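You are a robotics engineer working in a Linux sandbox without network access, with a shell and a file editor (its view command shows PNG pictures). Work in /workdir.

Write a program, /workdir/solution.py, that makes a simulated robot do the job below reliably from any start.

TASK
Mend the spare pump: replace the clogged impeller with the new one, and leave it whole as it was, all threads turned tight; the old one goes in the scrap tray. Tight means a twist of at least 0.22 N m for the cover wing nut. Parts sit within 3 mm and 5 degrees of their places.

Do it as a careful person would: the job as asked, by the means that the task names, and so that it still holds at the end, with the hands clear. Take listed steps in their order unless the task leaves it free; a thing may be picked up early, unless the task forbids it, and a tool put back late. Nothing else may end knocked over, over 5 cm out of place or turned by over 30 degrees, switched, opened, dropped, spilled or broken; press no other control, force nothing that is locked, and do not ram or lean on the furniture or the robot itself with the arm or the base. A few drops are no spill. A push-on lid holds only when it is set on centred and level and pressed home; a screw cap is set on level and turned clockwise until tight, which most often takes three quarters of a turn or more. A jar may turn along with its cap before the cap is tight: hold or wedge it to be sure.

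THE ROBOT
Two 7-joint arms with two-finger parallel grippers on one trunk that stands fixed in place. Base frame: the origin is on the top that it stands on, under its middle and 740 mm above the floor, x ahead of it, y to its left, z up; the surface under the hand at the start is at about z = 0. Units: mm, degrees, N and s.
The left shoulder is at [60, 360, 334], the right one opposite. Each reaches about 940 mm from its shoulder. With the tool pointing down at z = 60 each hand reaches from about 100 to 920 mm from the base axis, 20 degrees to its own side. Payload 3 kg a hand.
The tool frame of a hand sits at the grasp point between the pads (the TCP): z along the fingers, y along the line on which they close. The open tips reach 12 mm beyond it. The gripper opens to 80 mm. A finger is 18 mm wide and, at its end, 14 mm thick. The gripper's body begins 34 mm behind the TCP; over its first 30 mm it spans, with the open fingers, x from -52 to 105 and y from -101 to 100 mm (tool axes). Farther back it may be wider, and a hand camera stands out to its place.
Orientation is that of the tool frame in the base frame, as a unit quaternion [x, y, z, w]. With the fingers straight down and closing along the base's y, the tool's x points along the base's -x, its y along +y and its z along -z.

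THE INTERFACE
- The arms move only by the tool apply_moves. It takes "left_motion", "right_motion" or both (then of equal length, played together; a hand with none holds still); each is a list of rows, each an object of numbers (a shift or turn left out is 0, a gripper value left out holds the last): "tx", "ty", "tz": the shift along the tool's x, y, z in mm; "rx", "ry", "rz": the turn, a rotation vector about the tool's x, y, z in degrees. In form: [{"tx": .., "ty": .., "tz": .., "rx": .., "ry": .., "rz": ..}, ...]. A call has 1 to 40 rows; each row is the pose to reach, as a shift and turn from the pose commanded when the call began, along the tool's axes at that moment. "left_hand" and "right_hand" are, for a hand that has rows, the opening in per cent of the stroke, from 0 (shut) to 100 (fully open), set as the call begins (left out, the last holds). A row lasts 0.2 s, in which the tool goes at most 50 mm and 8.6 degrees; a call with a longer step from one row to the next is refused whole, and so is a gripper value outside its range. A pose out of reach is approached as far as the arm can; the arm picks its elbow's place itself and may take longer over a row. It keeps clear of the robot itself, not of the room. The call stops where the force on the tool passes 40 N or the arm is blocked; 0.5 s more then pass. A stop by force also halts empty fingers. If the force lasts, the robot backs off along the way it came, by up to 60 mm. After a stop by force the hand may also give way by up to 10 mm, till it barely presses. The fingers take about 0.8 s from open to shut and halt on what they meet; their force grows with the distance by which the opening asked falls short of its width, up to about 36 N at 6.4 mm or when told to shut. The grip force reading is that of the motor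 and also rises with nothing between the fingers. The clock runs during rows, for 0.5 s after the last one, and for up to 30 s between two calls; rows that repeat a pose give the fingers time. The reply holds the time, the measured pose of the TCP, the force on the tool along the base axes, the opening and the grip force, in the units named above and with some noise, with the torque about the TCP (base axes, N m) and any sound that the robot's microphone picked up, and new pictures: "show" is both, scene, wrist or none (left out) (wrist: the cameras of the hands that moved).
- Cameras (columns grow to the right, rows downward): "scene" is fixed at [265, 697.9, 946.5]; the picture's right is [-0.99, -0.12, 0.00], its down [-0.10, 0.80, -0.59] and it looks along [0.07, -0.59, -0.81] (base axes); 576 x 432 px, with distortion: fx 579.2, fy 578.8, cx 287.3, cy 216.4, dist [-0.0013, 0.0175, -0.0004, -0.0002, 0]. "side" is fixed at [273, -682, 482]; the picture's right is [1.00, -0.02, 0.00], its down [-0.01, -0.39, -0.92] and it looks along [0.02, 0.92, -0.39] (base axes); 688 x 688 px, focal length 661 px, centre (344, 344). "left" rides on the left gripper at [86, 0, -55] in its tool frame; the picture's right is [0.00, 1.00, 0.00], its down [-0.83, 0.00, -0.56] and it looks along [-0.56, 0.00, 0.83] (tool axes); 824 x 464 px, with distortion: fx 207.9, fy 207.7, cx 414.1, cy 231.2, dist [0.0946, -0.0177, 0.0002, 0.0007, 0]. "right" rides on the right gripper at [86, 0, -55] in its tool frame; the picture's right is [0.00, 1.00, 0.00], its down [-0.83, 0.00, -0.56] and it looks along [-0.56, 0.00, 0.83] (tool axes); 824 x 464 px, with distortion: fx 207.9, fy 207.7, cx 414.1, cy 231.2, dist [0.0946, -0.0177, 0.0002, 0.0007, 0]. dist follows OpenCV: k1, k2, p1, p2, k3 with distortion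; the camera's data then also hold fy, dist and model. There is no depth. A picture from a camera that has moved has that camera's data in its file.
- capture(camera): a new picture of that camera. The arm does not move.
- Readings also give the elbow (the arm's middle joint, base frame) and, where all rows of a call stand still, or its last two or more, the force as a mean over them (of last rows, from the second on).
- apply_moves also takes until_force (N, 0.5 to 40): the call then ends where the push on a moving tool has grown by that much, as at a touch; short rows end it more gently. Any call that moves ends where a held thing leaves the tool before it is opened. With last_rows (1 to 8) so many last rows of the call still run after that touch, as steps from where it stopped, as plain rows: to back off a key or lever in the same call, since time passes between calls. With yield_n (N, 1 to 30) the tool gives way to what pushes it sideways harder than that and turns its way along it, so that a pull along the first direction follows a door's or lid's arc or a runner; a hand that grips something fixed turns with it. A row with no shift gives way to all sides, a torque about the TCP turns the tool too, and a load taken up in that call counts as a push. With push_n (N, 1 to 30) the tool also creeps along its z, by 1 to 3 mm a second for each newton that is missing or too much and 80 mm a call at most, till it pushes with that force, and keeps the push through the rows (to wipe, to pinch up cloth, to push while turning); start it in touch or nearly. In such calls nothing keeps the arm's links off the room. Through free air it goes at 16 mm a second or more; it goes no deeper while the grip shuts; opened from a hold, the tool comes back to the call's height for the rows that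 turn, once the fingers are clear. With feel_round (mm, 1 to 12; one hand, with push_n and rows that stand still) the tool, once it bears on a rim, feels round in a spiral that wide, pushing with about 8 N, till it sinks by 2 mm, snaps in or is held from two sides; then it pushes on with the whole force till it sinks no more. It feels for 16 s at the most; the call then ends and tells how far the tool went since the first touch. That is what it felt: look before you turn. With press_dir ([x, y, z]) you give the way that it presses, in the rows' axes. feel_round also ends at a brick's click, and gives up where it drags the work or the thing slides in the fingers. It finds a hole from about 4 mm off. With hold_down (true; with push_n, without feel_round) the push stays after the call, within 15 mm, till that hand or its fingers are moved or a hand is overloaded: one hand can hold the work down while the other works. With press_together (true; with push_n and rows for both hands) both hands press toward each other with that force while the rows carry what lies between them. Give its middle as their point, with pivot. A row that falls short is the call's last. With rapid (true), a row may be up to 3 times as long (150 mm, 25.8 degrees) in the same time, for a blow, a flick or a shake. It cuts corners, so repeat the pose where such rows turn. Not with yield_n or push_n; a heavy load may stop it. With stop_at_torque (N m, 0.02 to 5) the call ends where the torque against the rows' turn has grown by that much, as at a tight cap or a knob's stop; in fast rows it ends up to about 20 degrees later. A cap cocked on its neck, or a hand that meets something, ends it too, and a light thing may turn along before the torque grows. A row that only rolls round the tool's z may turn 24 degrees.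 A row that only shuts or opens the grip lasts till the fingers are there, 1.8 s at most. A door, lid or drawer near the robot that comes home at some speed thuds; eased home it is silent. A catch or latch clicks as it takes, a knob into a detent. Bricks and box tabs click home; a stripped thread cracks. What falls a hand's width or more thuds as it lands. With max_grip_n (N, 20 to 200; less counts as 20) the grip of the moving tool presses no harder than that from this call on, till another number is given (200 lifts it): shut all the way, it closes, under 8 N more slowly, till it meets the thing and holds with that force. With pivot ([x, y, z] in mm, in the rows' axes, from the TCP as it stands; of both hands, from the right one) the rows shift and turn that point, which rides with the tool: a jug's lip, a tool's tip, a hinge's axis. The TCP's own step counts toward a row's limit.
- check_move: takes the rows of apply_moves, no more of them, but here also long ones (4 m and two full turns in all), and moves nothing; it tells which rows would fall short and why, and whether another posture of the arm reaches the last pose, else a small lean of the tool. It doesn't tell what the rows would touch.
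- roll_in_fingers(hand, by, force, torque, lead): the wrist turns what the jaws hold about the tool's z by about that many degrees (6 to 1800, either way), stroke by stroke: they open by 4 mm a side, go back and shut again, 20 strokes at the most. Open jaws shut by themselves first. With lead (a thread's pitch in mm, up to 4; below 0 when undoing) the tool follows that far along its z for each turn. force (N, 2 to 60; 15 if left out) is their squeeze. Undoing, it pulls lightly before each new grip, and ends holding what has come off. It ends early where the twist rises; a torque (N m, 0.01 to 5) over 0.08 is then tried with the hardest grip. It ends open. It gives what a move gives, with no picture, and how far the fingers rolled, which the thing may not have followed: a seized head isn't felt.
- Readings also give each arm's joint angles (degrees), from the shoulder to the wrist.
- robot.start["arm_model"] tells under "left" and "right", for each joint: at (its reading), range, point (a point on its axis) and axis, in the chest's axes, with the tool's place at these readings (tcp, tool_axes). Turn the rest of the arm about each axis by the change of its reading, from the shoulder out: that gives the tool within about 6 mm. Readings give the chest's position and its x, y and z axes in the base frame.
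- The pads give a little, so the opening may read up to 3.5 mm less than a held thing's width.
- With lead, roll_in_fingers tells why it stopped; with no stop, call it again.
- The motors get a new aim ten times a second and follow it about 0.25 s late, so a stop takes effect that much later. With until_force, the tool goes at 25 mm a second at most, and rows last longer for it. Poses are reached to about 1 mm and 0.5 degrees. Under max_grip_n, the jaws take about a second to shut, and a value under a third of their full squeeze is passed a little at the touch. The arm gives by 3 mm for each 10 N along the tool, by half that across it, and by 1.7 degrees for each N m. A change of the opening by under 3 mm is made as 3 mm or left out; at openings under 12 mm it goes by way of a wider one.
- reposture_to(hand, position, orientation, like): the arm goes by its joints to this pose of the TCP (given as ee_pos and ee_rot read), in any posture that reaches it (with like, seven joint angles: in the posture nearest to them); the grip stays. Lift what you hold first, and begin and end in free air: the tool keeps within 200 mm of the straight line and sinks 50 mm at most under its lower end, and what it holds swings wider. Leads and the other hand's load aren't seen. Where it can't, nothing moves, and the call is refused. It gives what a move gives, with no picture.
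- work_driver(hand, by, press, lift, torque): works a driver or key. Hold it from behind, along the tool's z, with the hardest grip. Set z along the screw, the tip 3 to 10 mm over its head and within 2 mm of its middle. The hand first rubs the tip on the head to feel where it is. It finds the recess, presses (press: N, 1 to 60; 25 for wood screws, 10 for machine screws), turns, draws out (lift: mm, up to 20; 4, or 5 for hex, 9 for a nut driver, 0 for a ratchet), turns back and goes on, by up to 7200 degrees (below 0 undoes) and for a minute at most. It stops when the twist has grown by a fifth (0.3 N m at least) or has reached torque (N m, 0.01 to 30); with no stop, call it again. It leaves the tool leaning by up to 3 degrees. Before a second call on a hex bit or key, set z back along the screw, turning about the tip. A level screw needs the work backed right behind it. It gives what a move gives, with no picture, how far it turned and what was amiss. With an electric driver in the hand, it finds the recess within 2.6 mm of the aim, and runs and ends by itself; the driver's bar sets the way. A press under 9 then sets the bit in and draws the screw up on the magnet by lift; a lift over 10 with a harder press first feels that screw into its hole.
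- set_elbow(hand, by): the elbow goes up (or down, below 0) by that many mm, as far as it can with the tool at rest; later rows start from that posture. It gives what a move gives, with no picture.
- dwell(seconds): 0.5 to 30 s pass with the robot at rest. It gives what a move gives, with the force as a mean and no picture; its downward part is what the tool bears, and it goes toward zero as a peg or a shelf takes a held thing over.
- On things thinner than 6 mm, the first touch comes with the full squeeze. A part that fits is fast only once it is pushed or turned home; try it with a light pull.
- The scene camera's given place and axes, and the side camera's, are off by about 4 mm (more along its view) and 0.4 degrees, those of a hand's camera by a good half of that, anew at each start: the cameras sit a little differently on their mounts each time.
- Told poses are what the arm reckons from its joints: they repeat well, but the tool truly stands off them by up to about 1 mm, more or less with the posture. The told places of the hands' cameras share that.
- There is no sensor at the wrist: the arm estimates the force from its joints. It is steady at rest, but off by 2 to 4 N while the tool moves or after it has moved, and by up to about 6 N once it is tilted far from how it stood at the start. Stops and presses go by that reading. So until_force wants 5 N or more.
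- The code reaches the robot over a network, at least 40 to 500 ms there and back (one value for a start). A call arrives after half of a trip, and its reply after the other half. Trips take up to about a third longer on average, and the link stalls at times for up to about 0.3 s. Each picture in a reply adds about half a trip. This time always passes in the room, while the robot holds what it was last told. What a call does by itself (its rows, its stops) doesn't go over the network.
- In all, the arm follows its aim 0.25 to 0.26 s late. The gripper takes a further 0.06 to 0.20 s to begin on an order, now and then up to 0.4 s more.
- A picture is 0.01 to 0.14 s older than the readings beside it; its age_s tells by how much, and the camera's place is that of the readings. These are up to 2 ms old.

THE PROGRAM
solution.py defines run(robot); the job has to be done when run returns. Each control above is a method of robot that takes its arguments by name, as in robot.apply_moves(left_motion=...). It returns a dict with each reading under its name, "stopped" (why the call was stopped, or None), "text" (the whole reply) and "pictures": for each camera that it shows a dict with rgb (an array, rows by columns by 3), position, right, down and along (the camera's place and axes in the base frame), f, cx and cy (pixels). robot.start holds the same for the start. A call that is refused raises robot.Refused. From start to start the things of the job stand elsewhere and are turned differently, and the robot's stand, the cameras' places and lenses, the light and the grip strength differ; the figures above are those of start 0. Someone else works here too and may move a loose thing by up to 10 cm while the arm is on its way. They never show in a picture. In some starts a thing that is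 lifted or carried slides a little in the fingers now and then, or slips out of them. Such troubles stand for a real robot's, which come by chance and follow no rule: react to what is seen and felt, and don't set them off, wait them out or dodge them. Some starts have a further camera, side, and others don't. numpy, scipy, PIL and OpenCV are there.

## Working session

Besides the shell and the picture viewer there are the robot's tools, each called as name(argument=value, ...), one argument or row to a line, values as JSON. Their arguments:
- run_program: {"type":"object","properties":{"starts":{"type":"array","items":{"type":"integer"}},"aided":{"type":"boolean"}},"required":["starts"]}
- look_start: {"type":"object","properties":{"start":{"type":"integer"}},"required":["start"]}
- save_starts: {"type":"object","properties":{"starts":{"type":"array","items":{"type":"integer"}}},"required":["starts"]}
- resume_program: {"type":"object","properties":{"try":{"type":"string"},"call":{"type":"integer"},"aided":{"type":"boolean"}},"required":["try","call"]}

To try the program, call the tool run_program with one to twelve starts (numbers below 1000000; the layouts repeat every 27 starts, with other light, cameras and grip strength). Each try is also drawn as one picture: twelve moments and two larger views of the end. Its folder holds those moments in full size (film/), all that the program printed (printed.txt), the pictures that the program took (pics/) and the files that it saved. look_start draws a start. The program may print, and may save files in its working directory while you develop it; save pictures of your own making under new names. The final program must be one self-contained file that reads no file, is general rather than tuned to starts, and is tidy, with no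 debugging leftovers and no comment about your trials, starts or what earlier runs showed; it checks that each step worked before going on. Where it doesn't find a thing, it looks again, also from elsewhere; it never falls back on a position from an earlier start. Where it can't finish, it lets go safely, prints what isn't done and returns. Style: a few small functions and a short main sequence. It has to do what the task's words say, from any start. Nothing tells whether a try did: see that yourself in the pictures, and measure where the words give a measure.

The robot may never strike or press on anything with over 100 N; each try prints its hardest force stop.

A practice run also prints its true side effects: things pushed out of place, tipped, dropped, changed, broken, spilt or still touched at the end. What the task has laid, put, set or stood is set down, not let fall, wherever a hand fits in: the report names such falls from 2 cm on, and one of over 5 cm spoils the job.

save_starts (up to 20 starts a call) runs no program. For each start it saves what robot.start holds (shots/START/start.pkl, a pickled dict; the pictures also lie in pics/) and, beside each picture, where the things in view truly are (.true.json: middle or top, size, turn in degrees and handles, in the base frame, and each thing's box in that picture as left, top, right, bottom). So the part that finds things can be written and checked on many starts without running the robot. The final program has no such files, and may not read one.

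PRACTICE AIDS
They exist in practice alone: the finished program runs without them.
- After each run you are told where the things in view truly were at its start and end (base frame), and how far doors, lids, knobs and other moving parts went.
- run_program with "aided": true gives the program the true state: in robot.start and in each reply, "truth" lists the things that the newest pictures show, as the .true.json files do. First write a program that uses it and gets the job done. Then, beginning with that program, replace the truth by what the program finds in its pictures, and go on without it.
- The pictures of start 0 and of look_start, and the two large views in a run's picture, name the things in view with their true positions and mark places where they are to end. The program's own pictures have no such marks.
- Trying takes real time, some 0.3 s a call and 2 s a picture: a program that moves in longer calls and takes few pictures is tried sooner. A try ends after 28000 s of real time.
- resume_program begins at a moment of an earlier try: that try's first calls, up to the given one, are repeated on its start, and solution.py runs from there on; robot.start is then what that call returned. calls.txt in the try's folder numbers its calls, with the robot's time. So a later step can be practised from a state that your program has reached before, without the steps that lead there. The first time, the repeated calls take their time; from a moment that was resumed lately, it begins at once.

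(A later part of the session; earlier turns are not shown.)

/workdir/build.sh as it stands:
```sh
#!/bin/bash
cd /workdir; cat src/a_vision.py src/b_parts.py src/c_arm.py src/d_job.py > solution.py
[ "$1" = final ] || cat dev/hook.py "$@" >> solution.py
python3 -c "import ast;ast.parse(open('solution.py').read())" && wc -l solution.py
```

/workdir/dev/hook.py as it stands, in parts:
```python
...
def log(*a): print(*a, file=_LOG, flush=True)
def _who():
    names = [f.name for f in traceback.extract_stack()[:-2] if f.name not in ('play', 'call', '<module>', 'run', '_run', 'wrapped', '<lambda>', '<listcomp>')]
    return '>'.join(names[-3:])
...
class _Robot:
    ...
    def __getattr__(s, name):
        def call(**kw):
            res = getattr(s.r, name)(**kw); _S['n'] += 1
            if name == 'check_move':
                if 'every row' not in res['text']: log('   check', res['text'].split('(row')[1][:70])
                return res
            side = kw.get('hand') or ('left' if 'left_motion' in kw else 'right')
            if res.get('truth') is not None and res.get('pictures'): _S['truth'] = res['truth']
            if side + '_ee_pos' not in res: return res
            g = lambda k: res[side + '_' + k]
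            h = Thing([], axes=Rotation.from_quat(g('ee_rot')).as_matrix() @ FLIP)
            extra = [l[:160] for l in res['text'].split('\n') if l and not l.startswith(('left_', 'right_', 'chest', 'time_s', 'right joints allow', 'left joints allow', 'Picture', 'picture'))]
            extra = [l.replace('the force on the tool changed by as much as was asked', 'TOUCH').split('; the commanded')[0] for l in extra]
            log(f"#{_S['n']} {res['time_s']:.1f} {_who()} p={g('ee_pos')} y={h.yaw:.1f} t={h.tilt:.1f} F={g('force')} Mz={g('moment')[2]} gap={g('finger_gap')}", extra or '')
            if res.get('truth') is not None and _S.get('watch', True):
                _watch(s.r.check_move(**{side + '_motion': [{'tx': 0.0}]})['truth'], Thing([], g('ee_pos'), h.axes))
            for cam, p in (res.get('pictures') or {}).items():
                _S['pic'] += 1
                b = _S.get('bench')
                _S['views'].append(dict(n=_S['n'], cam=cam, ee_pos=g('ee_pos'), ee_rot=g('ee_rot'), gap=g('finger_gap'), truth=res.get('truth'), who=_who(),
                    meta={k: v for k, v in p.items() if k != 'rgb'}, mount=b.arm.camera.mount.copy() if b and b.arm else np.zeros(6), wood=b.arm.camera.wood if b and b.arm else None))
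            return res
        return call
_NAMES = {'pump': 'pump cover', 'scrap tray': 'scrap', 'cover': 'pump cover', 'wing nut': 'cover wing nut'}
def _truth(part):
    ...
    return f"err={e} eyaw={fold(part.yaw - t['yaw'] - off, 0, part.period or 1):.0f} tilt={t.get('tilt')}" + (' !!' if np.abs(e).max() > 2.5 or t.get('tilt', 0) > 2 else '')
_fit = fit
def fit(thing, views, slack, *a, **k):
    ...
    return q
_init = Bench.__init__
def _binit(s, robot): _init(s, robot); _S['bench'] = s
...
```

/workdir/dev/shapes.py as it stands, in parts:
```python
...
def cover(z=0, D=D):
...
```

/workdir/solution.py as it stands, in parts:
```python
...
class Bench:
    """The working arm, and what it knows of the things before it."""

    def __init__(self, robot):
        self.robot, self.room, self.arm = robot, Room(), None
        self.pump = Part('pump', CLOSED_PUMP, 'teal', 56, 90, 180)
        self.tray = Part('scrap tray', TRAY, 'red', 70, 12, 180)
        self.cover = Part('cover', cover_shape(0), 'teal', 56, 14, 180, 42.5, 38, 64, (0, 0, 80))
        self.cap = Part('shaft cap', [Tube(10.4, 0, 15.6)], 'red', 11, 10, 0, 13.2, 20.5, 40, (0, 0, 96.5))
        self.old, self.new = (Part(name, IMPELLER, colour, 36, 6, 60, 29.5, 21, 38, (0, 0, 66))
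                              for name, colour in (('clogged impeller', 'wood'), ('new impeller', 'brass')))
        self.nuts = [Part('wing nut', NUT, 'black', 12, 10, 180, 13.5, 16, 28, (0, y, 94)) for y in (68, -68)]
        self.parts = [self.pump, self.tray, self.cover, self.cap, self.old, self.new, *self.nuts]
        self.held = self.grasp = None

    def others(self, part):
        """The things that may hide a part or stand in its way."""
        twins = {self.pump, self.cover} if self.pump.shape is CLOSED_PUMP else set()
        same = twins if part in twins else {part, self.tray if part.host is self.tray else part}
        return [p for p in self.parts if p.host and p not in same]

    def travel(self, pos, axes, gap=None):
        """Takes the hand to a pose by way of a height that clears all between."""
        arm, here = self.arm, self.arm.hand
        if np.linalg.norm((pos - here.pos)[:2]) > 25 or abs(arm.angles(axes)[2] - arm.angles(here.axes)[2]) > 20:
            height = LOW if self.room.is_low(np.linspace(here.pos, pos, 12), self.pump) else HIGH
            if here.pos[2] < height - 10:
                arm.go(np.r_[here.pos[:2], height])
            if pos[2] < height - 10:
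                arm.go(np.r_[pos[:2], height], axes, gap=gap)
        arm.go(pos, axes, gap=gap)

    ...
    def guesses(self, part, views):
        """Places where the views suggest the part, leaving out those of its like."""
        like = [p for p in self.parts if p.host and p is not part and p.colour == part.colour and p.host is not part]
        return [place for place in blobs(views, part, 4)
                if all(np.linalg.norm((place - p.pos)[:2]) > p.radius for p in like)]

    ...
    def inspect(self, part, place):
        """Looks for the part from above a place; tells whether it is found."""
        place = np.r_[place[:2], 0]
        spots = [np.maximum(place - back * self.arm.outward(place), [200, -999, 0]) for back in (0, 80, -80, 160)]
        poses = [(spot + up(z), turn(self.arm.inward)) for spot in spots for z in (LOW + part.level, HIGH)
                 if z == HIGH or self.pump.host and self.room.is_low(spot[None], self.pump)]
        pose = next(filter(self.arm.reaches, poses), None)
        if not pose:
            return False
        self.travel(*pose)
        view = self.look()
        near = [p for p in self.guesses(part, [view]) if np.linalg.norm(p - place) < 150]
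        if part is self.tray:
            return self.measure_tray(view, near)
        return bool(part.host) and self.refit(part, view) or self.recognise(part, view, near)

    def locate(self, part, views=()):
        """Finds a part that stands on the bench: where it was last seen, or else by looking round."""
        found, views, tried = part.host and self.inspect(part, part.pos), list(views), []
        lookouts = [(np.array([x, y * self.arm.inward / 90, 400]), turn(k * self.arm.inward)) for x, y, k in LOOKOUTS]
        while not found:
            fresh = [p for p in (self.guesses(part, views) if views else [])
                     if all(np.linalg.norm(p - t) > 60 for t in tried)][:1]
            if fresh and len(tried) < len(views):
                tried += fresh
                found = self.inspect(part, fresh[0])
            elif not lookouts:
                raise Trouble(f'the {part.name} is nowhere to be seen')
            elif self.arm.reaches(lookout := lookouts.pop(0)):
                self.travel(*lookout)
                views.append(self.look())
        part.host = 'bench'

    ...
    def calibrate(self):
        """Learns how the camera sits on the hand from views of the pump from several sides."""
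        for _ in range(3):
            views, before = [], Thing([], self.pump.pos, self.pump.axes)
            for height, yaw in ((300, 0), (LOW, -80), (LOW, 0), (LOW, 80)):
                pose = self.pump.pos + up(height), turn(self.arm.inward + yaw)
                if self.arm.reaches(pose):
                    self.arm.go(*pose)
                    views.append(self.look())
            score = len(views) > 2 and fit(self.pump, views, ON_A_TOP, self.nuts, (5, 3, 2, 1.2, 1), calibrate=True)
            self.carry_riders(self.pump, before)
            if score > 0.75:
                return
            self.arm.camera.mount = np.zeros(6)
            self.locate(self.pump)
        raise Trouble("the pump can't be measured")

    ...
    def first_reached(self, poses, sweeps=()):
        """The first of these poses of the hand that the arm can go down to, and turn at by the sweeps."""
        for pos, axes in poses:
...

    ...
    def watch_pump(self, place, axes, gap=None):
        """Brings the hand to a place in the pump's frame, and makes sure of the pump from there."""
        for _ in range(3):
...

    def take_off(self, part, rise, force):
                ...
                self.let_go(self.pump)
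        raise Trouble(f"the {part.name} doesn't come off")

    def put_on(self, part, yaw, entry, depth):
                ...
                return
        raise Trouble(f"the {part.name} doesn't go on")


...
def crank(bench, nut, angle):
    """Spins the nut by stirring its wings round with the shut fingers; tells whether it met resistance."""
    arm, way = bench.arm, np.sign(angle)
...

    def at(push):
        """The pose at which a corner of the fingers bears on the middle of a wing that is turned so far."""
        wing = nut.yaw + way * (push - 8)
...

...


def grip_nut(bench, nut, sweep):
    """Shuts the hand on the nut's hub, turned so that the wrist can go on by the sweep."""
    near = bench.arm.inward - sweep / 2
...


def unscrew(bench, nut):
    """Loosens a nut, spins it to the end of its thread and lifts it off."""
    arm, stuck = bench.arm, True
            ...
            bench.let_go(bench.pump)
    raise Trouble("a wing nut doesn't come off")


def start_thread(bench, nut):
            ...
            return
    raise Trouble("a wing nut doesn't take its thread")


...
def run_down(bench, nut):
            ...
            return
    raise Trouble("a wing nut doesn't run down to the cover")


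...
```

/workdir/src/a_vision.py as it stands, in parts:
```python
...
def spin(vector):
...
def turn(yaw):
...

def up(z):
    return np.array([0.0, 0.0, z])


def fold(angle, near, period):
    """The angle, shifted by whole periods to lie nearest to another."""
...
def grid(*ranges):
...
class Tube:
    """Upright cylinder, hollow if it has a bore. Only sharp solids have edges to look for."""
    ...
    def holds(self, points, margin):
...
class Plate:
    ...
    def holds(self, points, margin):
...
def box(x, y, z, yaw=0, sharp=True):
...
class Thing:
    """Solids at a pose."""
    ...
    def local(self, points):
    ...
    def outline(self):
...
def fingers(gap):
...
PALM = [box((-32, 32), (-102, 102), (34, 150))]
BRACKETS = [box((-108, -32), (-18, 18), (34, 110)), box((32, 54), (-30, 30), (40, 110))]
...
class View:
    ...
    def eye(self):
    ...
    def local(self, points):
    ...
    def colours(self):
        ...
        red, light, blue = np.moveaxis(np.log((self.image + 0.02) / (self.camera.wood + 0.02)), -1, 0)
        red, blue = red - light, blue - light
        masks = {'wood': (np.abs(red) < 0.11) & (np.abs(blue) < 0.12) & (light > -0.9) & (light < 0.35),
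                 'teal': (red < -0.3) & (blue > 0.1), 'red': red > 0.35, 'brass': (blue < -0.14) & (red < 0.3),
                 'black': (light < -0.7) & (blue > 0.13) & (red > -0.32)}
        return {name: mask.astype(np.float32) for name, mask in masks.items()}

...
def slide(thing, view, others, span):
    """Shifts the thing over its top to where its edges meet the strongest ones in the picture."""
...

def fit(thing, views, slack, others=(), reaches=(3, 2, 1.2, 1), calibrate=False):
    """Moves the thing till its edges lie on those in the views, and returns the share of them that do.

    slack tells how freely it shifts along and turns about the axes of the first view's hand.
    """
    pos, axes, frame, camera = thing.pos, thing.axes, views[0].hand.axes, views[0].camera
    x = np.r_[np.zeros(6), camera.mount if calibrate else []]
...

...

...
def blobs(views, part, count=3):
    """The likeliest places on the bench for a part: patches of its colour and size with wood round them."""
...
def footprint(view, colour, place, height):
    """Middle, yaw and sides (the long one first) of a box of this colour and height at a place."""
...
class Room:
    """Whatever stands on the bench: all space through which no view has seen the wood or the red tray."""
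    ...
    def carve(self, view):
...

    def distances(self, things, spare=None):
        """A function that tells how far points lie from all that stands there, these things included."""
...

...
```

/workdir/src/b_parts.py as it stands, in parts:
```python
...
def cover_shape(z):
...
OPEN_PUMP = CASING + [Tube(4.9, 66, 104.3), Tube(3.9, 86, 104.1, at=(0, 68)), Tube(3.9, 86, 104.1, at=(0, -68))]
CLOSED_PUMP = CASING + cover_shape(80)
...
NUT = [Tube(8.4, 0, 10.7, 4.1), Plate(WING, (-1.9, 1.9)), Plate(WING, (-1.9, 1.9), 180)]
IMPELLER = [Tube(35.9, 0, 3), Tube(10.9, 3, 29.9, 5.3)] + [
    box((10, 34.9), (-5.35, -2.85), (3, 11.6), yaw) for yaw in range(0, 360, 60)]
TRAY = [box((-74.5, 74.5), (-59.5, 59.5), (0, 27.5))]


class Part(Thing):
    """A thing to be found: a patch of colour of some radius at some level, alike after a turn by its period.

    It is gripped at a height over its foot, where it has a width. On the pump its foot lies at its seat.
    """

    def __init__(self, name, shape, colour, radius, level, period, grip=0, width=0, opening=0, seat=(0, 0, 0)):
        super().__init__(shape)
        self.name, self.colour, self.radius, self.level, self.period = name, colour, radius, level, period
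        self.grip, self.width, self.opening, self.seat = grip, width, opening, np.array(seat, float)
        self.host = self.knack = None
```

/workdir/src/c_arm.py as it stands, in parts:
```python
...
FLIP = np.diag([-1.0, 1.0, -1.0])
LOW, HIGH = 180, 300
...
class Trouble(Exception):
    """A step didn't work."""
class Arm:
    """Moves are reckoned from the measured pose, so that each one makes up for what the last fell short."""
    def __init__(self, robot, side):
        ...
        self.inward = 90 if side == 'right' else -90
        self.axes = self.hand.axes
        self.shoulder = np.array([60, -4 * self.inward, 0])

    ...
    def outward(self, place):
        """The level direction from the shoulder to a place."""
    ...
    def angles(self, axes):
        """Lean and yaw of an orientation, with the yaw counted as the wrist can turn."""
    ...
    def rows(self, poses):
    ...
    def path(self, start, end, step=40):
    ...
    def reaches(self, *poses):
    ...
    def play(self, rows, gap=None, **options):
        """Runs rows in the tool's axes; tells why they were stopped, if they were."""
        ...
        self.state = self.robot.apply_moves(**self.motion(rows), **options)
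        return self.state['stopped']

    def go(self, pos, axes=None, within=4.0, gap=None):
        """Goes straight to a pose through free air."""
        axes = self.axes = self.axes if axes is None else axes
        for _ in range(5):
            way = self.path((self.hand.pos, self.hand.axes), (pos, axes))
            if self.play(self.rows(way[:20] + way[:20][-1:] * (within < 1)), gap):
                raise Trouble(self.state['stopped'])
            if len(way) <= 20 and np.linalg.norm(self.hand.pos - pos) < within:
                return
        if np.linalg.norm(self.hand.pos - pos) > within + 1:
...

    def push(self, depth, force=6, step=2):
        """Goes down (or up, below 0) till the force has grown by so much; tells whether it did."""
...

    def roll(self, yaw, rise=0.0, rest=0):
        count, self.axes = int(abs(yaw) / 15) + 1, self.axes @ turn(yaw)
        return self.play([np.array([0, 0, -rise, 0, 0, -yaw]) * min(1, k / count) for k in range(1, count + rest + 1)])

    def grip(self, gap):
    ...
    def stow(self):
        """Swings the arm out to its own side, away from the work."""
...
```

View /workdir/v/a.png

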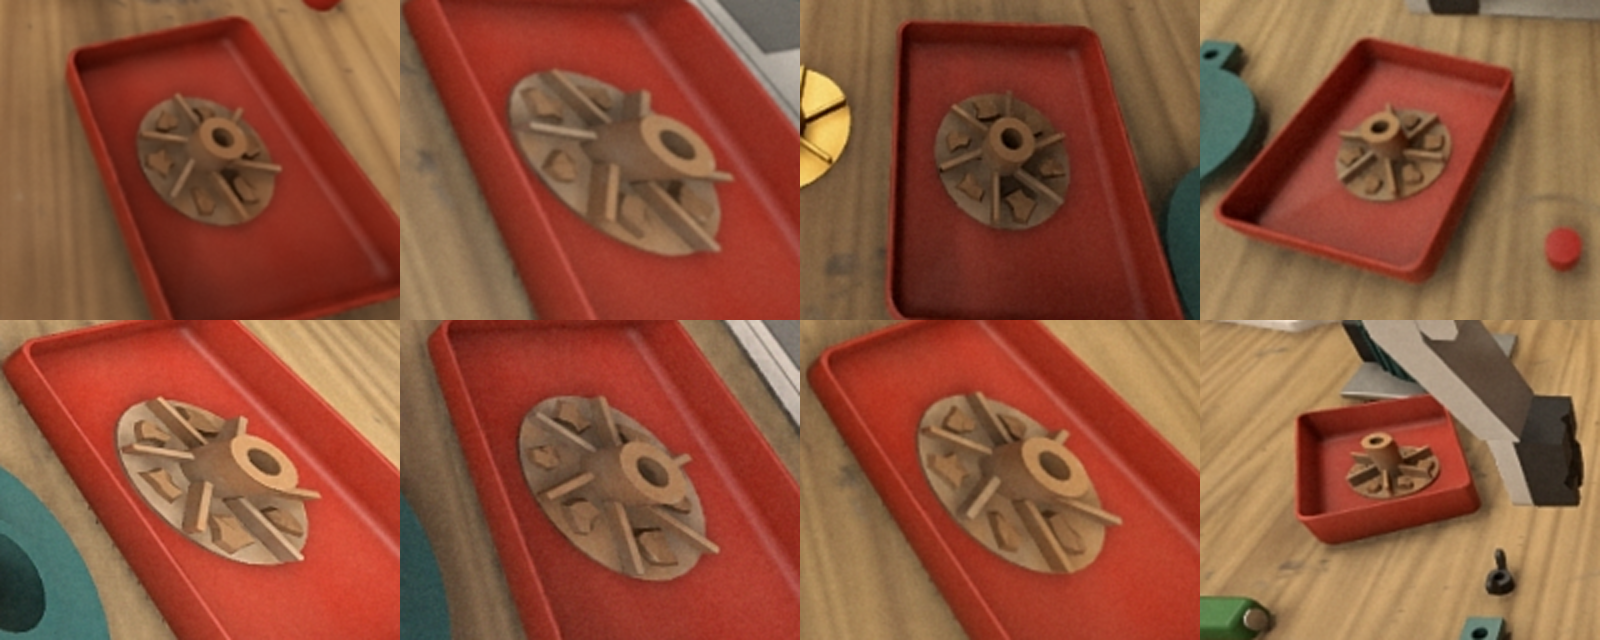

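```bash
cd /workdir && cp -r src dev/src_022 && python3 - <<'E'
s=open('src/a_vision.py').read()
s=s.replace('''def up(z):''','''def attitude(yaw, lean=0):
    """Axes of a hand that leans round the line on which its fingers close."""
    return turn(yaw) @ spin([0, lean, 0])


def up(z):''')
s=s.replace('''        red, blue = red - light, blue - light
''','''        red, blue = red - light, blue - light
        rough = cv2.blur(np.abs(light - cv2.blur(light, (7, 7))), (9, 9)) > 0.04
''')
s=s.replace('''                 'black': (light < -0.7) & (blue > 0.13) & (red > -0.32)}''','''                 'black': (light < -0.7) & (blue > 0.13) & (red > -0.32),
                 'mud': (red > 0.02) & (red < 0.25) & (np.abs(blue) < 0.14) & rough}''')
s=s.replace('''def fit(thing, views, slack, others=(), reaches=(3, 2, 1.2, 1), calibrate=False):''','''def fit(thing, views, slack, others=(), frame=np.eye(3), reaches=(4, 2, 1.2, 1), calibrate=False):''')
s=s.replace('''    slack tells how freely it shifts along and turns about the axes of the first view's hand.
    """
    pos, axes, frame, camera = thing.pos, thing.axes, views[0].hand.axes, views[0].camera''','''    slack tells how freely it shifts along and turns about the axes of the frame.
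    """
    pos, axes, camera = thing.pos, thing.axes, views[0].camera''')
i=s.index('    def distances(self, things, spare=None):')
s=s[:i]+'''    def distances(self, things, spare):
        """A function that tells how far points lie from all that stands there, with these things and but for one."""
        filled = ndimage.binary_opening(self.filled, np.ones((2, 2, 1)))
        if spare.host == 'bench':
            filled[np.linalg.norm(self.cells[:, :, 0, :2] - spare.pos[:2], axis=-1) < spare.radius + 12] = False
        for thing in things:
            index = np.round((thing.outline() - self.CORNER) / self.CELL).astype(int)
            filled[tuple(np.clip(index, 0, self.SIZE - 1).T)] = True
        filled = np.logical_or.accumulate(filled[..., ::-1], 2)[..., ::-1]
        field = self.CELL * (ndimage.distance_transform_edt(~filled) - ndimage.distance_transform_edt(filled) - 0.5)
        return lambda points: self.read(field, points)

    def read(self, field, points):
        index = np.moveaxis((points - self.CORNER) / self.CELL, -1, 0)
        return ndimage.map_coordinates(field, index[:field.ndim], order=1, mode='nearest')

    def is_low(self, start, end, pump):
        """Whether nothing ahead of the robot that is taller than the pump stands near these ways of the hand."""
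        top = self.cells[:, :, -1]
        tall = ndimage.binary_opening(self.filled[:, :, -1], np.ones((4, 4)))
        tall &= (top[..., 0] > 250) & (np.linalg.norm((top - pump.pos)[..., :2], axis=-1) > 100)
        return self.read(self.CELL * ndimage.distance_transform_edt(~tall), np.linspace(start, end, 12)).min(0) > 115
'''
open('src/a_vision.py','w').write(s)

s=open('src/b_parts.py').read()
i=s.index('class Part(Thing):')
s=s[:i]+'''class Part(Thing):
    """A thing to be found: a patch of colour of some radius at some level, alike after a turn by its period.

    It is gripped at a height over its foot, where it has a width. On the pump its foot lies at its seat.
    Its host is the pump, the tray, 'bench' or 'hand', or None while its place is not known.
    """

    def __init__(self, name, shape, colour, radius, level, period, grip=0, width=0, opening=0, seat=(0, 0, 0)):
        super().__init__(shape)
        self.name, self.colour, self.radius, self.level, self.period = name, colour, radius, level, period
        self.grip, self.width, self.opening, self.seat = grip, width, opening, np.array(seat, float)
        self.host = None

    def hold(self, axes):
        """Where a hand with these axes has to be to grip the part."""
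        return self.pos + up(self.grip - 6 + 6 * abs(axes[2, 0])) + 6 * axes[:, 2]
'''
open('src/b_parts.py','w').write(s)

s=open('src/c_arm.py').read()
s=s.replace('''        self.axes = self.hand.axes
        self.shoulder''','''        self.axes, self.heard = self.hand.axes, ''
        self.shoulder''')
s=s.replace('''        return self.state['stopped']

    def go(''','''        self.heard += self.state['text'].partition('heard:')[2].partition('\\n')[0]
        if 'left the tool' in (self.state['stopped'] or ''):
            raise Trouble('a part slipped out of the fingers')
        return self.state['stopped']

    def go(''')
s=s.replace('''        for _ in range(5):
            way = self.path((self.hand.pos, self.hand.axes), (pos, axes))
            if self.play(self.rows(way[:20] + way[:20][-1:] * (within < 1)), gap):
                raise Trouble(self.state['stopped'])
''','''        for _ in range(5):
            way = self.path((self.hand.pos, self.hand.axes), (pos, axes))
            gain = 0.5 if len(way) == 1 and np.linalg.norm(self.hand.pos - pos) < 2 else 1
            if self.play([gain * row for row in self.rows(way[:20] + way[:20][-1:] * (within < 1))], gap):
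                raise Trouble(self.state['stopped'])
''')
s=s.replace('''    def roll(self, yaw, rise=0.0, rest=0):
        count, self.axes = int(abs(yaw) / 15) + 1, self.axes @ turn(yaw)
        return self.play([np.array([0, 0, -rise, 0, 0, -yaw]) * min(1, k / count) for k in range(1, count + rest + 1)])
''','''    def roll(self, yaw, rise=0.0, rest=0, about=np.zeros(3)):
        """Turns the hand round its own axis, or round one through a point in its frame."""
        count, self.axes = int(abs(yaw) / 15) + 1, self.axes @ turn(yaw)
        shares = np.minimum(np.arange(1, count + rest + 1) / count, 1)
        return self.play([np.r_[(about - turn(k * yaw) @ about + up(k * rise)) @ FLIP, 0, 0, -k * yaw] for k in shares])
''')
open('src/c_arm.py','w').write(s)
E
cat > src/d_job.py <<'E'


# ---------------------------------------------------------------- finding parts

GOOD = 0.6
ON_A_TOP, ON_A_PIN = (20, 20, 0, 0, 0, 20), (0.3, 0.3, 3, 0, 0, 20)
IN_FINGERS, SLID = (5, 0.3, 0, 0, 0, 10), (5, 0.3, 5, 0.3, 10, 10)
LOOKOUTS = [(300, -150, 1), (420, 0, 0), (300, 200, 1), (350, 300, 0), (350, -250, 0), (300, 100, 2)]


class Bench:
    """The working arm, and what it knows of the things before it."""

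    def __init__(self, robot):
        self.arms = [Arm(robot, side) for side in ('left', 'right')]
        self.arm, self.room, self.overviews = self.arms[1], Room(), []
        self.pump = Part('pump', CLOSED_PUMP, 'teal', 56, 90, 180)
        self.tray = Part('scrap tray', TRAY, 'red', 70, 12, 180)
        self.cover = Part('cover', cover_shape(0), 'teal', 56, 14, 180, 42.5, 38, 64, (0, 0, 80))
        self.cap = Part('shaft cap', [Tube(10.4, 0, 15.6)], 'red', 11, 10, 0, 13.2, 20.5, 40, (0, 0, 96.5))
        self.old, self.new = (Part(name, IMPELLER, colour, 36, 6, 60, 29.5, 21, 38, (0, 0, 66))
                              for name, colour in (('clogged impeller', 'mud'), ('new impeller', 'brass')))
        self.nuts = [Part('wing nut', NUT, 'black', 12, 10, 180, 13.5, 16, 28, (0, y, 94)) for y in (68, -68)]
        self.parts = [self.pump, self.tray, self.cover, self.cap, self.old, self.new, *self.nuts]
        self.held, self.grasp, self.phase = None, None, 0

    def others(self, part):
        """The things that may hide a part or stand in its way."""
        twins = {self.pump, self.cover} if self.cover.host is self.pump else set()
        return [p for p in self.parts if p.host and p is not part and {p, part} != twins]

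    def settle(self, part, host):
        part.host = host
        self.pump.shape = CLOSED_PUMP if self.cover.host is self.pump else OPEN_PUMP

    def shift(self, host, pos, axes):
        """Notes a new pose of a part, and of all that rides on it."""
        for part in self.parts:
            if part.host is host:
                part.pos, part.axes = pos + axes @ host.local(part.pos), axes @ host.axes.T @ part.axes
        host.pos, host.axes = pos, axes

    def travel(self, pos, axes, gap=None):
        """Takes the hand to a pose by way of a height that clears all between."""
        arm, here = self.arm, self.arm.hand
        if np.linalg.norm((pos - here.pos)[:2]) > 25 or np.linalg.norm(arm.angles(axes) - arm.angles(here.axes)) > 20:
            height = LOW if self.room.is_low(here.pos, pos, self.pump) else HIGH
            if here.pos[2] < height - 10:
                arm.go(np.r_[here.pos[:2], height])
            if pos[2] < height - 10:
                arm.go(np.r_[pos[:2], height], axes, gap=gap)
        arm.go(pos, axes, gap=gap)

    def look(self):
        view = self.arm.look()
        if self.held:
            self.shift(self.held, view.hand.world(self.grasp.pos), view.hand.axes @ self.grasp.axes)
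        elif view.hand.pos[2] > LOW - 10:
            self.room.carve(view)
        return view

    def refit(self, part, view, slack=ON_A_TOP, trials=(), least=GOOD):
        """Fits a part where it is thought to be, or from the best of some trial poses; the score, or 0 if poor."""
        slack = (*slack[:5], slack[5] if part.period else 0)
        setting = [view], slack, self.others(part), view.hand.axes if part is self.held else np.eye(3)
        best = max(trials, key=lambda trial: fit(trial, *setting, (4, 2, 1.2)), default=part)
        best = Thing(part.shape, best.pos, best.axes)
        score = fit(best, *setting)
        if score < least:
            return 0
        turned = best.yaw - part.yaw
        self.shift(part, best.pos, best.axes @ turn(fold(turned, 0, part.period or 360) - turned))
        return score

    def turned(self, part, places):
        """Trial poses of an upright part at these places."""
        yaws = np.arange(0, part.period or 1, 9)
        return [Thing(part.shape, place, turn(part.yaw + yaw)) for place in places for yaw in yaws]

    def guesses(self, part, views):
        """Places where the views suggest the part, leaving out those of its like."""
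        like = [p for p in self.others(part) if p.colour == part.colour and p.host is not part]
        return [place for place in blobs(views, part, 4)
                if all(np.linalg.norm((place - p.pos)[:2]) > p.radius for p in like)]

    def in_tray(self, place):
        return bool(self.tray.host) and (np.abs(self.tray.local(place)[:2]) < [70, 55]).all()

    def recognise(self, part, view, places):
        """Tells whether the view shows the part standing at one of these places, and notes its pose."""
        if part is self.tray:
            for pos, yaw, sides in (footprint(view, 'red', place, 26) for place in places):
                if np.abs(sides - [150, 120]).max() < 14:
                    part.pos, part.axes = pos, turn(yaw)
                    return True
            return False
        if part.host and self.refit(part, view):
            return True
        trials = self.turned(part, [place + up(4 * self.in_tray(place)) for place in places])
        for trial in trials:
            slide(trial, view, self.others(part), 6 + part.radius / 4)
        return bool(trials) and self.refit(part, view, ON_A_TOP, trials) > 0

    def inspect(self, part, place):
        """Looks for the part from above a place; tells whether it is found."""
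        place = np.r_[place[:2], 0]
        spots = [np.maximum(place - back * self.arm.outward(place), [200, -999, 0]) for back in (0, 80, -80, 160, -160)]
        poses = [(spot + up(z), turn(self.arm.inward)) for spot in spots for z in (LOW + part.level, HIGH)
                 if z == HIGH or self.pump.host and self.room.is_low(spot, spot, self.pump)]
        pose = next(filter(self.arm.reaches, poses), None)
        if pose:
            self.travel(*pose)
            view = self.look()
            if self.recognise(part, view, [p for p in self.guesses(part, [view]) if np.linalg.norm(p - place) < 170]):
                part.host = 'bench'
                return True
        return False

    def locate(self, part, views=()):
        """Finds a part that stands on the bench: where it was last seen, or else by looking round."""
        found, views, tried = part.host and self.inspect(part, part.pos), list(views), []
        lookouts = [(np.array([x, y * self.arm.inward / 90, 400]), turn(k * self.arm.inward)) for x, y, k in LOOKOUTS]
        while not found:
            fresh = [p for p in (self.guesses(part, views) if views else [])
                     if all(np.linalg.norm(p - t) > 60 for t in tried)][:1]
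            if fresh and len(tried) < len(views):
                tried += fresh
                found = self.inspect(part, fresh[0])
            elif not lookouts:
                raise Trouble(f'the {part.name} is nowhere to be seen')
            elif self.arm.reaches(lookout := lookouts.pop(0)):
                self.travel(*lookout)
                views.append(self.look())

    def watch_pump(self, place, axes, gap=None):
        """Brings the hand to a place in the pump's frame, and makes sure of the pump from there."""
        self.travel(self.pump.world(place), axes, gap)
        view = self.look()
        if not self.refit(self.pump, view):
            self.locate(self.pump)
            raise Trouble('the pump was not where it had been')
        return view

    def height_on_pump(self, part, axes=None):
        """Looks at a part on its pin, and tells how high it sits over its seat."""
        view = self.watch_pump(part.seat + up(part.grip + 42), turn(self.arm.inward) if axes is None else axes, part.opening)
        if not self.refit(part, view, ON_A_PIN, self.turned(part, [self.pump.world(part.seat + up(z)) for z in (1, 6)])):
            self.settle(part, None)
            raise Trouble(f'the {part.name} is not to be seen on the pump')
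        return part.pos[2] - part.seat[2]


def choose_arm(bench):
    """Looks over the bench with both hands, keeps the arm that faces the pump and swings the other away."""
    for arm in bench.arms:
        arm.go(np.r_[arm.hand.pos[:2], 400])
    for arm in sorted(bench.arms, key=lambda a: a.hand.pos[1] * a.inward, reverse=True):
        arm.go(np.array([300, -230 * np.sign(arm.inward), 400]), turn(arm.inward))
    bench.overviews = [arm.look() for arm in bench.arms]
    for view in bench.overviews:
        bench.room.carve(view)
    places = bench.guesses(bench.pump, bench.overviews)
    bench.arm, idle = bench.arms if places and places[0][1] < 0 else bench.arms[::-1]
    idle.stow()


def measure_pump(bench):
    """Finds the pump, and learns from views of it from several sides how the camera sits on the hand."""
    arm, pump, views = bench.arm, bench.pump, []
    arm.camera.mount = np.zeros(6)
    bench.locate(pump, bench.overviews)
    for part in (bench.cover, bench.cap, bench.old, *bench.nuts):
        part.host, part.pos, part.axes = pump, pump.world(part.seat), pump.axes @ turn(90 * (part in bench.nuts))
    for height, yaw in ((HIGH, 0), (LOW, -80), (LOW, 0), (LOW, 80)):
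        if arm.reaches(pose := (pump.pos + up(height), turn(arm.inward + yaw))):
            arm.go(*pose)
            views.append(bench.look())
    seen = Thing(pump.shape, pump.pos, pump.axes)
    if len(views) < 3 or fit(seen, views, ON_A_TOP, bench.nuts, reaches=(5, 3, 2, 1.2, 1), calibrate=True) < 0.75:
        raise Trouble("the pump can't be measured")
    bench.shift(pump, seen.pos, seen.axes)


def find(bench, part):
    bench.locate(part, bench.overviews)


# ---------------------------------------------------------------- handling parts

ATTITUDES = grid(range(0, 360, 15), (0, 12, -12, 24, -24, 36)).reshape(-1, 2)


def first_reached(arm, poses, sweeps=()):
    """The first of these poses of the hand that the arm can go down to, and turn at by the sweeps."""
    for pos, axes in poses:
        if arm.reaches((np.r_[pos[:2], LOW], axes), (pos, axes), *[(pos, turn(sweep) @ axes) for sweep in sweeps]):
            return pos, axes
    raise Trouble(f"the {arm.side} arm can't get at the place")


def best_pose(bench, part, choices, sweeps=()):
    """Of choices (place, axes, cost) for the hand round a part, the one in reach with most room for least cost."""
    arm, room = bench.arm, bench.room.distances(bench.others(part), part)
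    points = grid(range(-108, 55, 8), range(-102, 103, 8), (-12, 0, 12, 24, 34, 70, 110)).reshape(-1, 3)
    points = points[Thing(fingers(part.opening) + PALM + BRACKETS).holds(points, 2)]
    if part is bench.held:
        points = np.vstack([points, Thing(part.shape, bench.grasp.pos, bench.grasp.axes).outline()[::3]])
    merits = []
    for pos, axes, cost in choices:
        world = points @ axes.T + pos
        clear = min(room(world).min(), world[points[:, 2] > 30, 2].min(), 22)
        merits.append(clear + 2 * min(clear, 0) - cost - 0.03 * abs(arm.angles(axes)[2] - arm.inward))
    return first_reached(arm, [choices[k][:2] for k in np.argsort(merits)[::-1][:200]], sweeps)


def close_on(bench, part, axes, slack=ON_A_TOP):
    """Lowers the open hand round the part, looking as it goes, and shuts it."""
    arm = bench.arm
    bench.travel(part.hold(axes) + up(28), axes, part.opening)
    if not bench.refit(part, bench.look(), slack):
        raise Trouble(f'the {part.name} is not where it was')
    arm.go(part.hold(axes) + up(25), axes, 0.9)
    arm.push(arm.hand.pos[2] - part.hold(axes)[2], 8, 5)
    if arm.hand.pos[2] > part.hold(axes)[2] + 2 or not bench.refit(part, bench.look(), slack):
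        raise Trouble(f"the fingers don't get round the {part.name}")
    arm.go(part.hold(axes), axes, 0.6)
    arm.grip(0)
    bench.held, bench.grasp = part, Thing([], arm.hand.local(part.pos), arm.hand.axes.T @ part.axes)
    if abs(arm.read('finger_gap') - part.width) > 2.5:
        raise Trouble(f"the {part.name} isn't gripped well")


def check_grasp(bench, view):
    """Measures how the held part sits in the fingers, where it may have slid; tells whether it could."""
    part, hand, grasp = bench.held, view.hand, bench.grasp
    if bench.arm.read('finger_gap') < 2:
        raise Trouble(f'the {part.name} is no longer in the fingers')
    score = bench.refit(part, view, IN_FINGERS)
    if score < 0.82:
        slips = [(hand.world(np.array([x, 0, z])), hand.axes @ attitude(yaw, lean))
                 for x, z, yaw, lean in grid((-5, 0, 5), (-7, 0), (-16, 0, 16), (-16, 0, 16)).reshape(-1, 4)]
        trials = [Thing(part.shape, pos + axes @ grasp.pos, axes @ grasp.axes) for pos, axes in slips]
        score = bench.refit(part, view, SLID, trials, max(score + 0.08, GOOD)) or score
    bench.grasp = Thing([], hand.local(part.pos), hand.axes.T @ part.axes)
    return score > 0


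def let_go(bench, host):
    part, hand = bench.held, bench.arm.hand
    part.pos, part.axes = hand.world(bench.grasp.pos), turn(Thing([], axes=hand.axes @ bench.grasp.axes).yaw)
    bench.settle(part, host)
    bench.held = None
    bench.arm.grip(part.opening)
    bench.arm.go(bench.arm.hand.pos + up(35))


def pick_up(bench, part):
    """Takes a part from the bench, with the hand turned as it will need to be on the pump."""
    bench.locate(part)
    nut = part in bench.nuts
    ideal = part.yaw if nut else part.yaw + bench.arm.inward - bench.pump.yaw
    skews = [(attitude(ideal + yaw, lean), abs(fold(yaw, 0, part.period or 360)), lean) for yaw, lean in ATTITUDES]
    choices = [(part.hold(axes), axes, 0.2 * skew + abs(lean)) for axes, skew, lean in skews if skew < 16 or not nut]
    close_on(bench, part, best_pose(bench, part, choices)[1])
    part.host = 'hand'


def set_down(bench, pos, axes):
    """Stands the held part on the top below a pose of the hand."""
    part, arm = bench.held, bench.arm
    bench.travel(pos + up(45), axes)
    seen = check_grasp(bench, bench.look())
    floor = 4 * bench.in_tray(part.pos)
    touch = arm.hand.pos[2] - part.outline()[:, 2].min() + floor + 6 * (part is bench.cover)
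    arm.go(np.r_[pos[:2], touch + (8 if seen else 25)], axes)
    for _ in range(4):
        height = arm.hand.pos[2]
        if arm.push(14) and (arm.hand.pos[2] < touch + 1.5 or arm.hand.pos[2] > height - 1):
            break
    if seen and arm.hand.pos[2] > touch + 6:
        raise Trouble(f'something lies where the {part.name} is to be set down')
    let_go(bench, 'bench')
    part.pos[2] = floor
    if not bench.refit(part, bench.look()):
        bench.locate(part)


def lay_aside(bench):
    """Sets the held part upright on a free spot near the pump; a small one leaves the wide spaces free."""
    part, arm, grasp = bench.held, bench.arm, bench.grasp
    spots = grid(range(200, 600, 20), range(-500, 501, 20), [0]).reshape(-1, 3)
    space = bench.room.distances(bench.others(part), part)(spots) - part.radius
    cost = 0.03 * np.linalg.norm(spots - bench.pump.pos, axis=1) + 0.1 * np.minimum(space, 100) * (part.radius < 20)
    cost += 8 * ~bench.room.is_low(bench.pump.pos + 0 * spots, spots, bench.pump)
    free = (space > 25) & (np.abs(np.linalg.norm(spots - arm.shoulder, axis=1) - 515) < 185)
    free &= ~bench.tray.holds(spots + up(5))
    lean = np.clip(np.degrees(np.arcsin(-grasp.axes[0, 2])), -24, 36)
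    turns = [attitude(arm.inward + yaw, lean) for yaw in (0, -30, 30, -60, 60)]
    choices = [(spot - axes @ grasp.pos, axes, price) for spot, price in zip(spots[free], cost[free]) for axes in turns]
    set_down(bench, *best_pose(bench, part, choices, (-20, 20)))


def take_off(bench, part):
    """Grips a part on the pump and draws it straight off its pin."""
    arm = bench.arm
    bench.height_on_pump(part)
    if part is bench.old:
        bench.phase = part.yaw - bench.pump.yaw
    close_on(bench, part, turn(arm.inward), ON_A_PIN)
    clear = arm.hand.pos[2] + 108 - part.pos[2]
    for _ in range(3):
        if not arm.push(arm.hand.pos[2] - clear, 40 if part is bench.cap else 20, 3):
            return bench.settle(part, 'hand')
    raise Trouble(f"the {part.name} doesn't come off")


def fetch(bench, part):
    """Gets a part into the hand from wherever it is."""
    if part.host is None and not bench.inspect(part, part.pos):
        bench.settle(part, bench.pump if part.sought % 2 else 'bench')
        part.sought += 1
    if part.host is bench.pump:
        (unscrew if part in bench.nuts else take_off)(bench, part)
    elif part is not bench.held:
        pick_up(bench, part)


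def put_on(bench, part, yaw, depth):
    """Lowers the part over its pin, turned by a yaw on the pump, till its foot is at the depth."""
    arm, pump = bench.arm, bench.pump
    place = np.r_[part.seat[:2], 101 if part is bench.cover else 105]
    view = bench.watch_pump(place + up(16 - bench.grasp.pos[2]), turn(pump.yaw + yaw - bench.grasp.yaw))
    if not check_grasp(bench, view) or bench.grasp.tilt > 4:
        lay_aside(bench)
        raise Trouble(f'the {part.name} has slid in the fingers')
    axes = turn(pump.yaw + yaw) @ bench.grasp.axes.T
    arm.go(pump.world(place + up(3)) - axes @ bench.grasp.pos, axes, 0.5)
    arm.push(place[2] - depth + 7)
    if arm.hand.world(bench.grasp.pos)[2] > depth + 1.6:
        arm.play([np.zeros(6)] * 3, push_n=10, feel_round=4)
    if arm.hand.world(bench.grasp.pos)[2] > depth + 1.6:
        raise Trouble(f"the {part.name} doesn't go on")


def fetch_straight(bench, part):
    """Gets a part into the hand in line with the fingers, setting it down between if need be."""
    fetch(bench, part)
    if bench.grasp.tilt > 4:
        lay_aside(bench)
        pick_up(bench, part)


def regroup(bench):
    """Gets clear after a trouble, and takes note of a part that has left the fingers."""
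    arm, part = bench.arm, bench.held
    if part and part.host != 'hand':
        let_go(bench, part.host)
    elif part and arm.read('finger_gap') < 2:
        part.pos, bench.held = arm.hand.pos * [1, 1, 0], None
        bench.settle(part, None)
    arm.go(np.r_[arm.hand.pos[:2], max(arm.hand.pos[2], LOW)])


# ---------------------------------------------------------------- wing nuts

PITCH, THREAD, TIGHT = 1.25, 7.0, 0.7


def view_nut(bench, nut):
    """Measures the height and the turn of a nut on its stud, with the hand turned so that it can circle it."""
    ring = [bench.pump.world(nut.seat + up(25)) + 30 * turn(a)[:, 0] for a in range(0, 360, 60)]
    turns = [turn(bench.arm.inward * k) for k in (1, 1.2, 1.35, 0.8, 0.65, 1.5)]
    return bench.height_on_pump(nut, next((a for a in turns if bench.arm.reaches(*[(p, a) for p in ring])), None))


def crank(bench, nut, angle):
    """Spins the nut by stirring its wings round with the shut fingers; tells whether it met resistance."""
    arm, way = bench.arm, np.sign(angle)
    axes, centre = turn(arm.hand.yaw), bench.pump.world(nut.seat)

    def at(push):
        """The pose at which a corner of the fingers bears on the middle of a wing that is turned so far."""
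        wing = nut.yaw + way * (push - 8)
        corner = np.sign(turn(wing - 50 * way)[:, 0] @ axes) * [9, 15, 0]
        rise = max(nut.pos[2] - centre[2] + way * push / 360 * PITCH, 0)
        return centre + 13.5 * turn(wing)[:, 0] + axes @ corner + up(rise + 24), axes

    arm.go(at(-28)[0] + up(28), axes, 0.9, gap=0)
    if arm.push(28, 8, 5) and arm.hand.pos[2] > at(-28)[0][2] + 3:
        raise Trouble("the fingers don't get in beside a wing nut")
    pushes = np.linspace(0, abs(angle), int(abs(angle) / 27) + 2)
    for lot in np.array_split(pushes, len(pushes) // 40 + 1):
        stopped = arm.play(arm.rows([at(push) for push in lot]), until_force=12)
        if stopped:
            break
    last = min(lot, key=lambda push: np.linalg.norm(at(push)[0] - arm.hand.pos))
    arm.go(np.r_[at(last - 28)[0][:2], arm.hand.pos[2]])
    arm.go(arm.hand.pos + up(28))
    return bool(stopped)


def grip_nut(bench, nut, sweep):
    """Shuts the hand on the nut's hub, turned so that the wrist can go on by the sweep."""
    near = bench.arm.inward - sweep / 2
    yaws = [fold(nut.yaw, near, 180) + half + skew for skew in (0, 8, -8, 16, -16) for half in (0, 180, -180)]
    poses = [(nut.pos + up(nut.grip), turn(yaw)) for yaw in yaws if abs(yaw - near) < 130]
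    close_on(bench, nut, first_reached(bench.arm, poses, [sweep])[1], ON_A_PIN)


def unscrew(bench, nut):
    """Loosens a nut, spins it to the end of its thread and lifts it off."""
    arm, stuck = bench.arm, True
    for _ in range(8):
        height = view_nut(bench, nut)
        if stuck and height < 1.2:
            grip_nut(bench, nut, 75)
            stuck = arm.roll(75, 0.2)
            let_go(bench, bench.pump)
        elif stuck or height < THREAD - 0.6:
            angle = max((THREAD + 0.6 - height) / PITCH * 360, 180)
            stuck = crank(bench, nut, fold(arm.inward * 1.4 - nut.yaw, angle, 180))
        else:
            grip_nut(bench, nut, 0)
            stuck = arm.push(-8, 7)
            if not stuck:
                return bench.settle(nut, 'hand')
            let_go(bench, bench.pump)
    raise Trouble("a wing nut doesn't come off")


def start_thread(bench, nut):
    """Sets a nut on its stud and turns it till a light pull shows that the thread has taken."""
    arm, place = bench.arm, bench.pump.world(nut.seat + up(20))
    fetch_straight(bench, nut)
    yaws = [arm.inward + 85 + k for k in (0, 15, -15, 30, -30, -45, -60, -90)]
    axes = first_reached(arm, [(place, turn(yaw)) for yaw in yaws], [-85])[1]
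    put_on(bench, nut, Thing([], axes=axes @ bench.grasp.axes).yaw - bench.pump.yaw, nut.seat[2] + THREAD)
    arm.roll(0, -1)
    arm.roll(-85, -0.3, about=bench.grasp.pos)
    if not arm.push(-6, 6):
        raise Trouble("a wing nut doesn't take its thread")
    let_go(bench, bench.pump)


def screw_on(bench, nut):
    """Starts a nut on its stud and spins it down to the cover."""
    if nut.host is not bench.pump or view_nut(bench, nut) > THREAD + 2:
        start_thread(bench, nut)
    stopped = False
    for _ in range(5):
        height = view_nut(bench, nut)
        if stopped and height < 1.2:
            return
        stopped = crank(bench, nut, -(max(height, 0) / PITCH + 1.5) * 360)
    fetch(bench, nut)
    raise Trouble("a wing nut doesn't run down to the cover")


def tighten(bench, nut):
    """Grips a nut and turns it in small steps till the twist has risen well past that of a tight one."""
    arm = bench.arm
    view_nut(bench, nut)
    grip_nut(bench, nut, -85)
    arm.roll(0, rest=3)
    aim, idle, twists = arm.hand.yaw, arm.read('moment')[2], [0.0]
    while len(twists) < 18 and np.mean(twists[-2:]) < TIGHT and not arm.roll(-5, rest=2):
        aim -= 5
        twists.append((fold(arm.hand.yaw - aim, 0, 360) / 1.7 + arm.read('moment')[2] - idle) / 2)
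    arm.roll(4)
    let_go(bench, bench.pump)
    if np.mean(twists[-2:]) < TIGHT:
        raise Trouble("a wing nut isn't tight yet")


# ---------------------------------------------------------------- the job

def remove(bench, part):
    if part.host != 'bench':
        fetch(bench, part)
        lay_aside(bench)


def scrap(bench, old):
    """Stands the clogged impeller in the tray, and makes sure that it is there."""
    tray = bench.tray
    bench.locate(tray)
    if old.host != 'bench' or not bench.in_tray(old.pos):
        fetch(bench, old)
        near_end = -np.sign(bench.arm.outward(tray.pos) @ tray.axes) * [22, 10, 0]
        choices = [(tray.world(k * near_end + up(4)) - axes @ bench.grasp.pos, axes, abs(lean) + k)
                   for k in (0, 1) for yaw, lean in ATTITUDES for axes in [attitude(yaw, lean)]]
        set_down(bench, *best_pose(bench, old, choices))
        bench.locate(tray)
    if not bench.in_tray(old.pos):
        raise Trouble('the clogged impeller is not in the tray')


def mount(bench, part):
    """Sets the new impeller or the cover on the pump, turned as it was, and looks whether it sits."""
    fetch_straight(bench, part)
    straight = bench.arm.inward + bench.grasp.yaw - bench.pump.yaw
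    put_on(bench, part, fold(bench.phase * (part is bench.new), straight, part.period), part.seat[2])
    let_go(bench, bench.pump)
    if bench.height_on_pump(part) > 2:
        raise Trouble(f"the {part.name} doesn't sit right")


def press_on(bench, cap):
    """Presses the cap onto the shaft till it snaps in or holds against a light pull."""
    arm = bench.arm
    fetch_straight(bench, cap)
    straight, arm.heard = arm.inward + bench.grasp.yaw - bench.pump.yaw, ''
    put_on(bench, cap, straight - np.clip(fold(straight, 0, 360), -60, 60), cap.seat[2] + 1)
    for force in (22, 30, 38):
        if 'snap' not in arm.heard:
            arm.push(14, force, 1)
    if 'snap' not in arm.heard and not arm.push(-6, 5):
        raise Trouble("the shaft cap doesn't snap on")
    let_go(bench, bench.pump)
    if bench.height_on_pump(cap) > 2.5:
        raise Trouble("the shaft cap doesn't sit right")


def attempt(bench, step, *parts):
    """Tries a step till it works, each time from where things then stand; tells whether it did."""
    for count in range(8):
        try:
            if count:
                regroup(bench)
            step(bench, *parts)
            return True
        except (Trouble, bench.arm.robot.Refused) as trouble:
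            print(f'Trouble: {trouble}')
    return False


def withdraw(bench):
    """Sets down what the hand still holds, and lifts it clear."""
    regroup(bench)
    if bench.held:
        lay_aside(bench)
    bench.arm.go(np.r_[bench.arm.hand.pos[:2], HIGH], within=100)


def run(robot):
    bench = Bench(robot)
    steps = [(choose_arm,), (measure_pump,), (find, bench.tray), (find, bench.new),
             *[(remove, part) for part in (*bench.nuts, bench.cover, bench.cap)],
             (scrap, bench.old), (mount, bench.new), (press_on, bench.cap), (mount, bench.cover),
             *[(step, nut) for step in (screw_on, tighten) for nut in bench.nuts]]
    while steps and attempt(bench, *steps[0]):
        steps.pop(0)
    attempt(bench, withdraw)
    for step, *parts in steps:
        print('Not done:', step.__name__.replace('_', ' '), *[part.name for part in parts])
E
sed -i 's/        self.host = None$/        self.host, self.sought = None, 1/' src/b_parts.py
python3 - <<'E'
s=open('/workdir/dev/hook.py').read()
i=s.index('_fit = fit'); j=s.index('_init = Bench.__init__')
s=s[:i]+'''_refit = Bench.refit
def _brefit(s, part, view, slack=ON_A_TOP, trials=(), least=GOOD):
    _S['q'] = None
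    q = _refit(s, part, view, slack, trials, least)
    log(f"      FIT {part.name} q={_S['q']:.2f}{'' if q else ' POOR'} n={len(trials)} at {part.pos} yaw={part.yaw:.1f} tilt={part.tilt:.1f}", _truth(part))
    return q
Bench.refit = _brefit
_fit = fit
def fit(thing, views, *a, **k):
    q = _S['q'] = _fit(thing, views, *a, **k)
    if k.get('calibrate'): log(f'      CAL q={q:.2f}', np.round(views[0].camera.mount, 2).tolist())
    return q
_print = print
def print(*a, **k):
    if 'file' not in k: _print('      SAY', *a, file=_LOG, flush=True)
    _print(*a, **k)
'''+s[j:]
s=s.replace("'_run', 'wrapped',","'_run', '_run_code', '_brefit', 'attempt', 'wrapped',")
open('/workdir/dev/hook.py','w').write(s)
E
./build.sh; python3 -m pyflakes solution.py 2>/dev/null | head
```

```text
1134 solution.py
```

```bash
cd /workdir && python3 - <<'E'
def sub(f, pairs):
    s=open(f).read()
    for a,b in pairs:
        assert s.count(a)==1,(f,a,s.count(a))
        s=s.replace(a,b)
    open(f,'w').write(s)
open('/workdir/sub.py','w').write('''def sub(f, pairs):
    s=open(f).read()
    for a,b in pairs:
        assert s.count(a)==1,(f,a,s.count(a))
        s=s.replace(a,b)
    open(f,'w').write(s)
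''')
sub('src/b_parts.py',[("6 * abs(axes[2, 0])","8 * abs(axes[2, 0])"),
("TRAY = [box((-74.5, 74.5), (-59.5, 59.5), (0, 27.5))]","TRAY = [box((-long, long), (wide - 3, wide), (0, 27.5), yaw + half)\n        for long, wide, yaw in ((74.5, 59.5, 0), (59.5, 74.5, 90)) for half in (0, 180)]")])
sub('src/d_job.py',[
("return bool(self.tray.host) and (np.abs(self.tray.local(place)[:2]) < [70, 55]).all()","return bool(self.tray.host) & (np.abs(self.tray.local(place)[..., :2]) < [70, 55]).all(-1)"),
("free &= ~bench.tray.holds(spots + up(5))","free &= ~bench.in_tray(spots)"),
("if z == HIGH or self.pump.host and self.room","if z == HIGH or self.pump.host and not self.held and self.room"),
("""            elif not lookouts:
""","""            elif not lookouts:
                part.host = None
"""),
("""            self.settle(part, None)
            raise Trouble(f'the {part.name} is not to be seen on the pump')
""","""            self.settle(part, None)
            raise Trouble(f'the {part.name} is not to be seen on the pump')
        self.settle(part, self.pump)
"""),
("place + up(16 - bench.grasp.pos[2])","place + up(26 - bench.grasp.pos[2])"),
("""        bench.settle(part, None)
    arm.go(np.r_[arm.hand.pos[:2], max""","""        bench.settle(part, None)
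    elif part and arm.hand.pos[2] < LOW - 30 and arm.push(-25, 15, 3):
        let_go(bench, bench.pump)
    arm.go(np.r_[arm.hand.pos[:2], max"""),
])
E
./build.sh
```

```text
1139 solution.py
```

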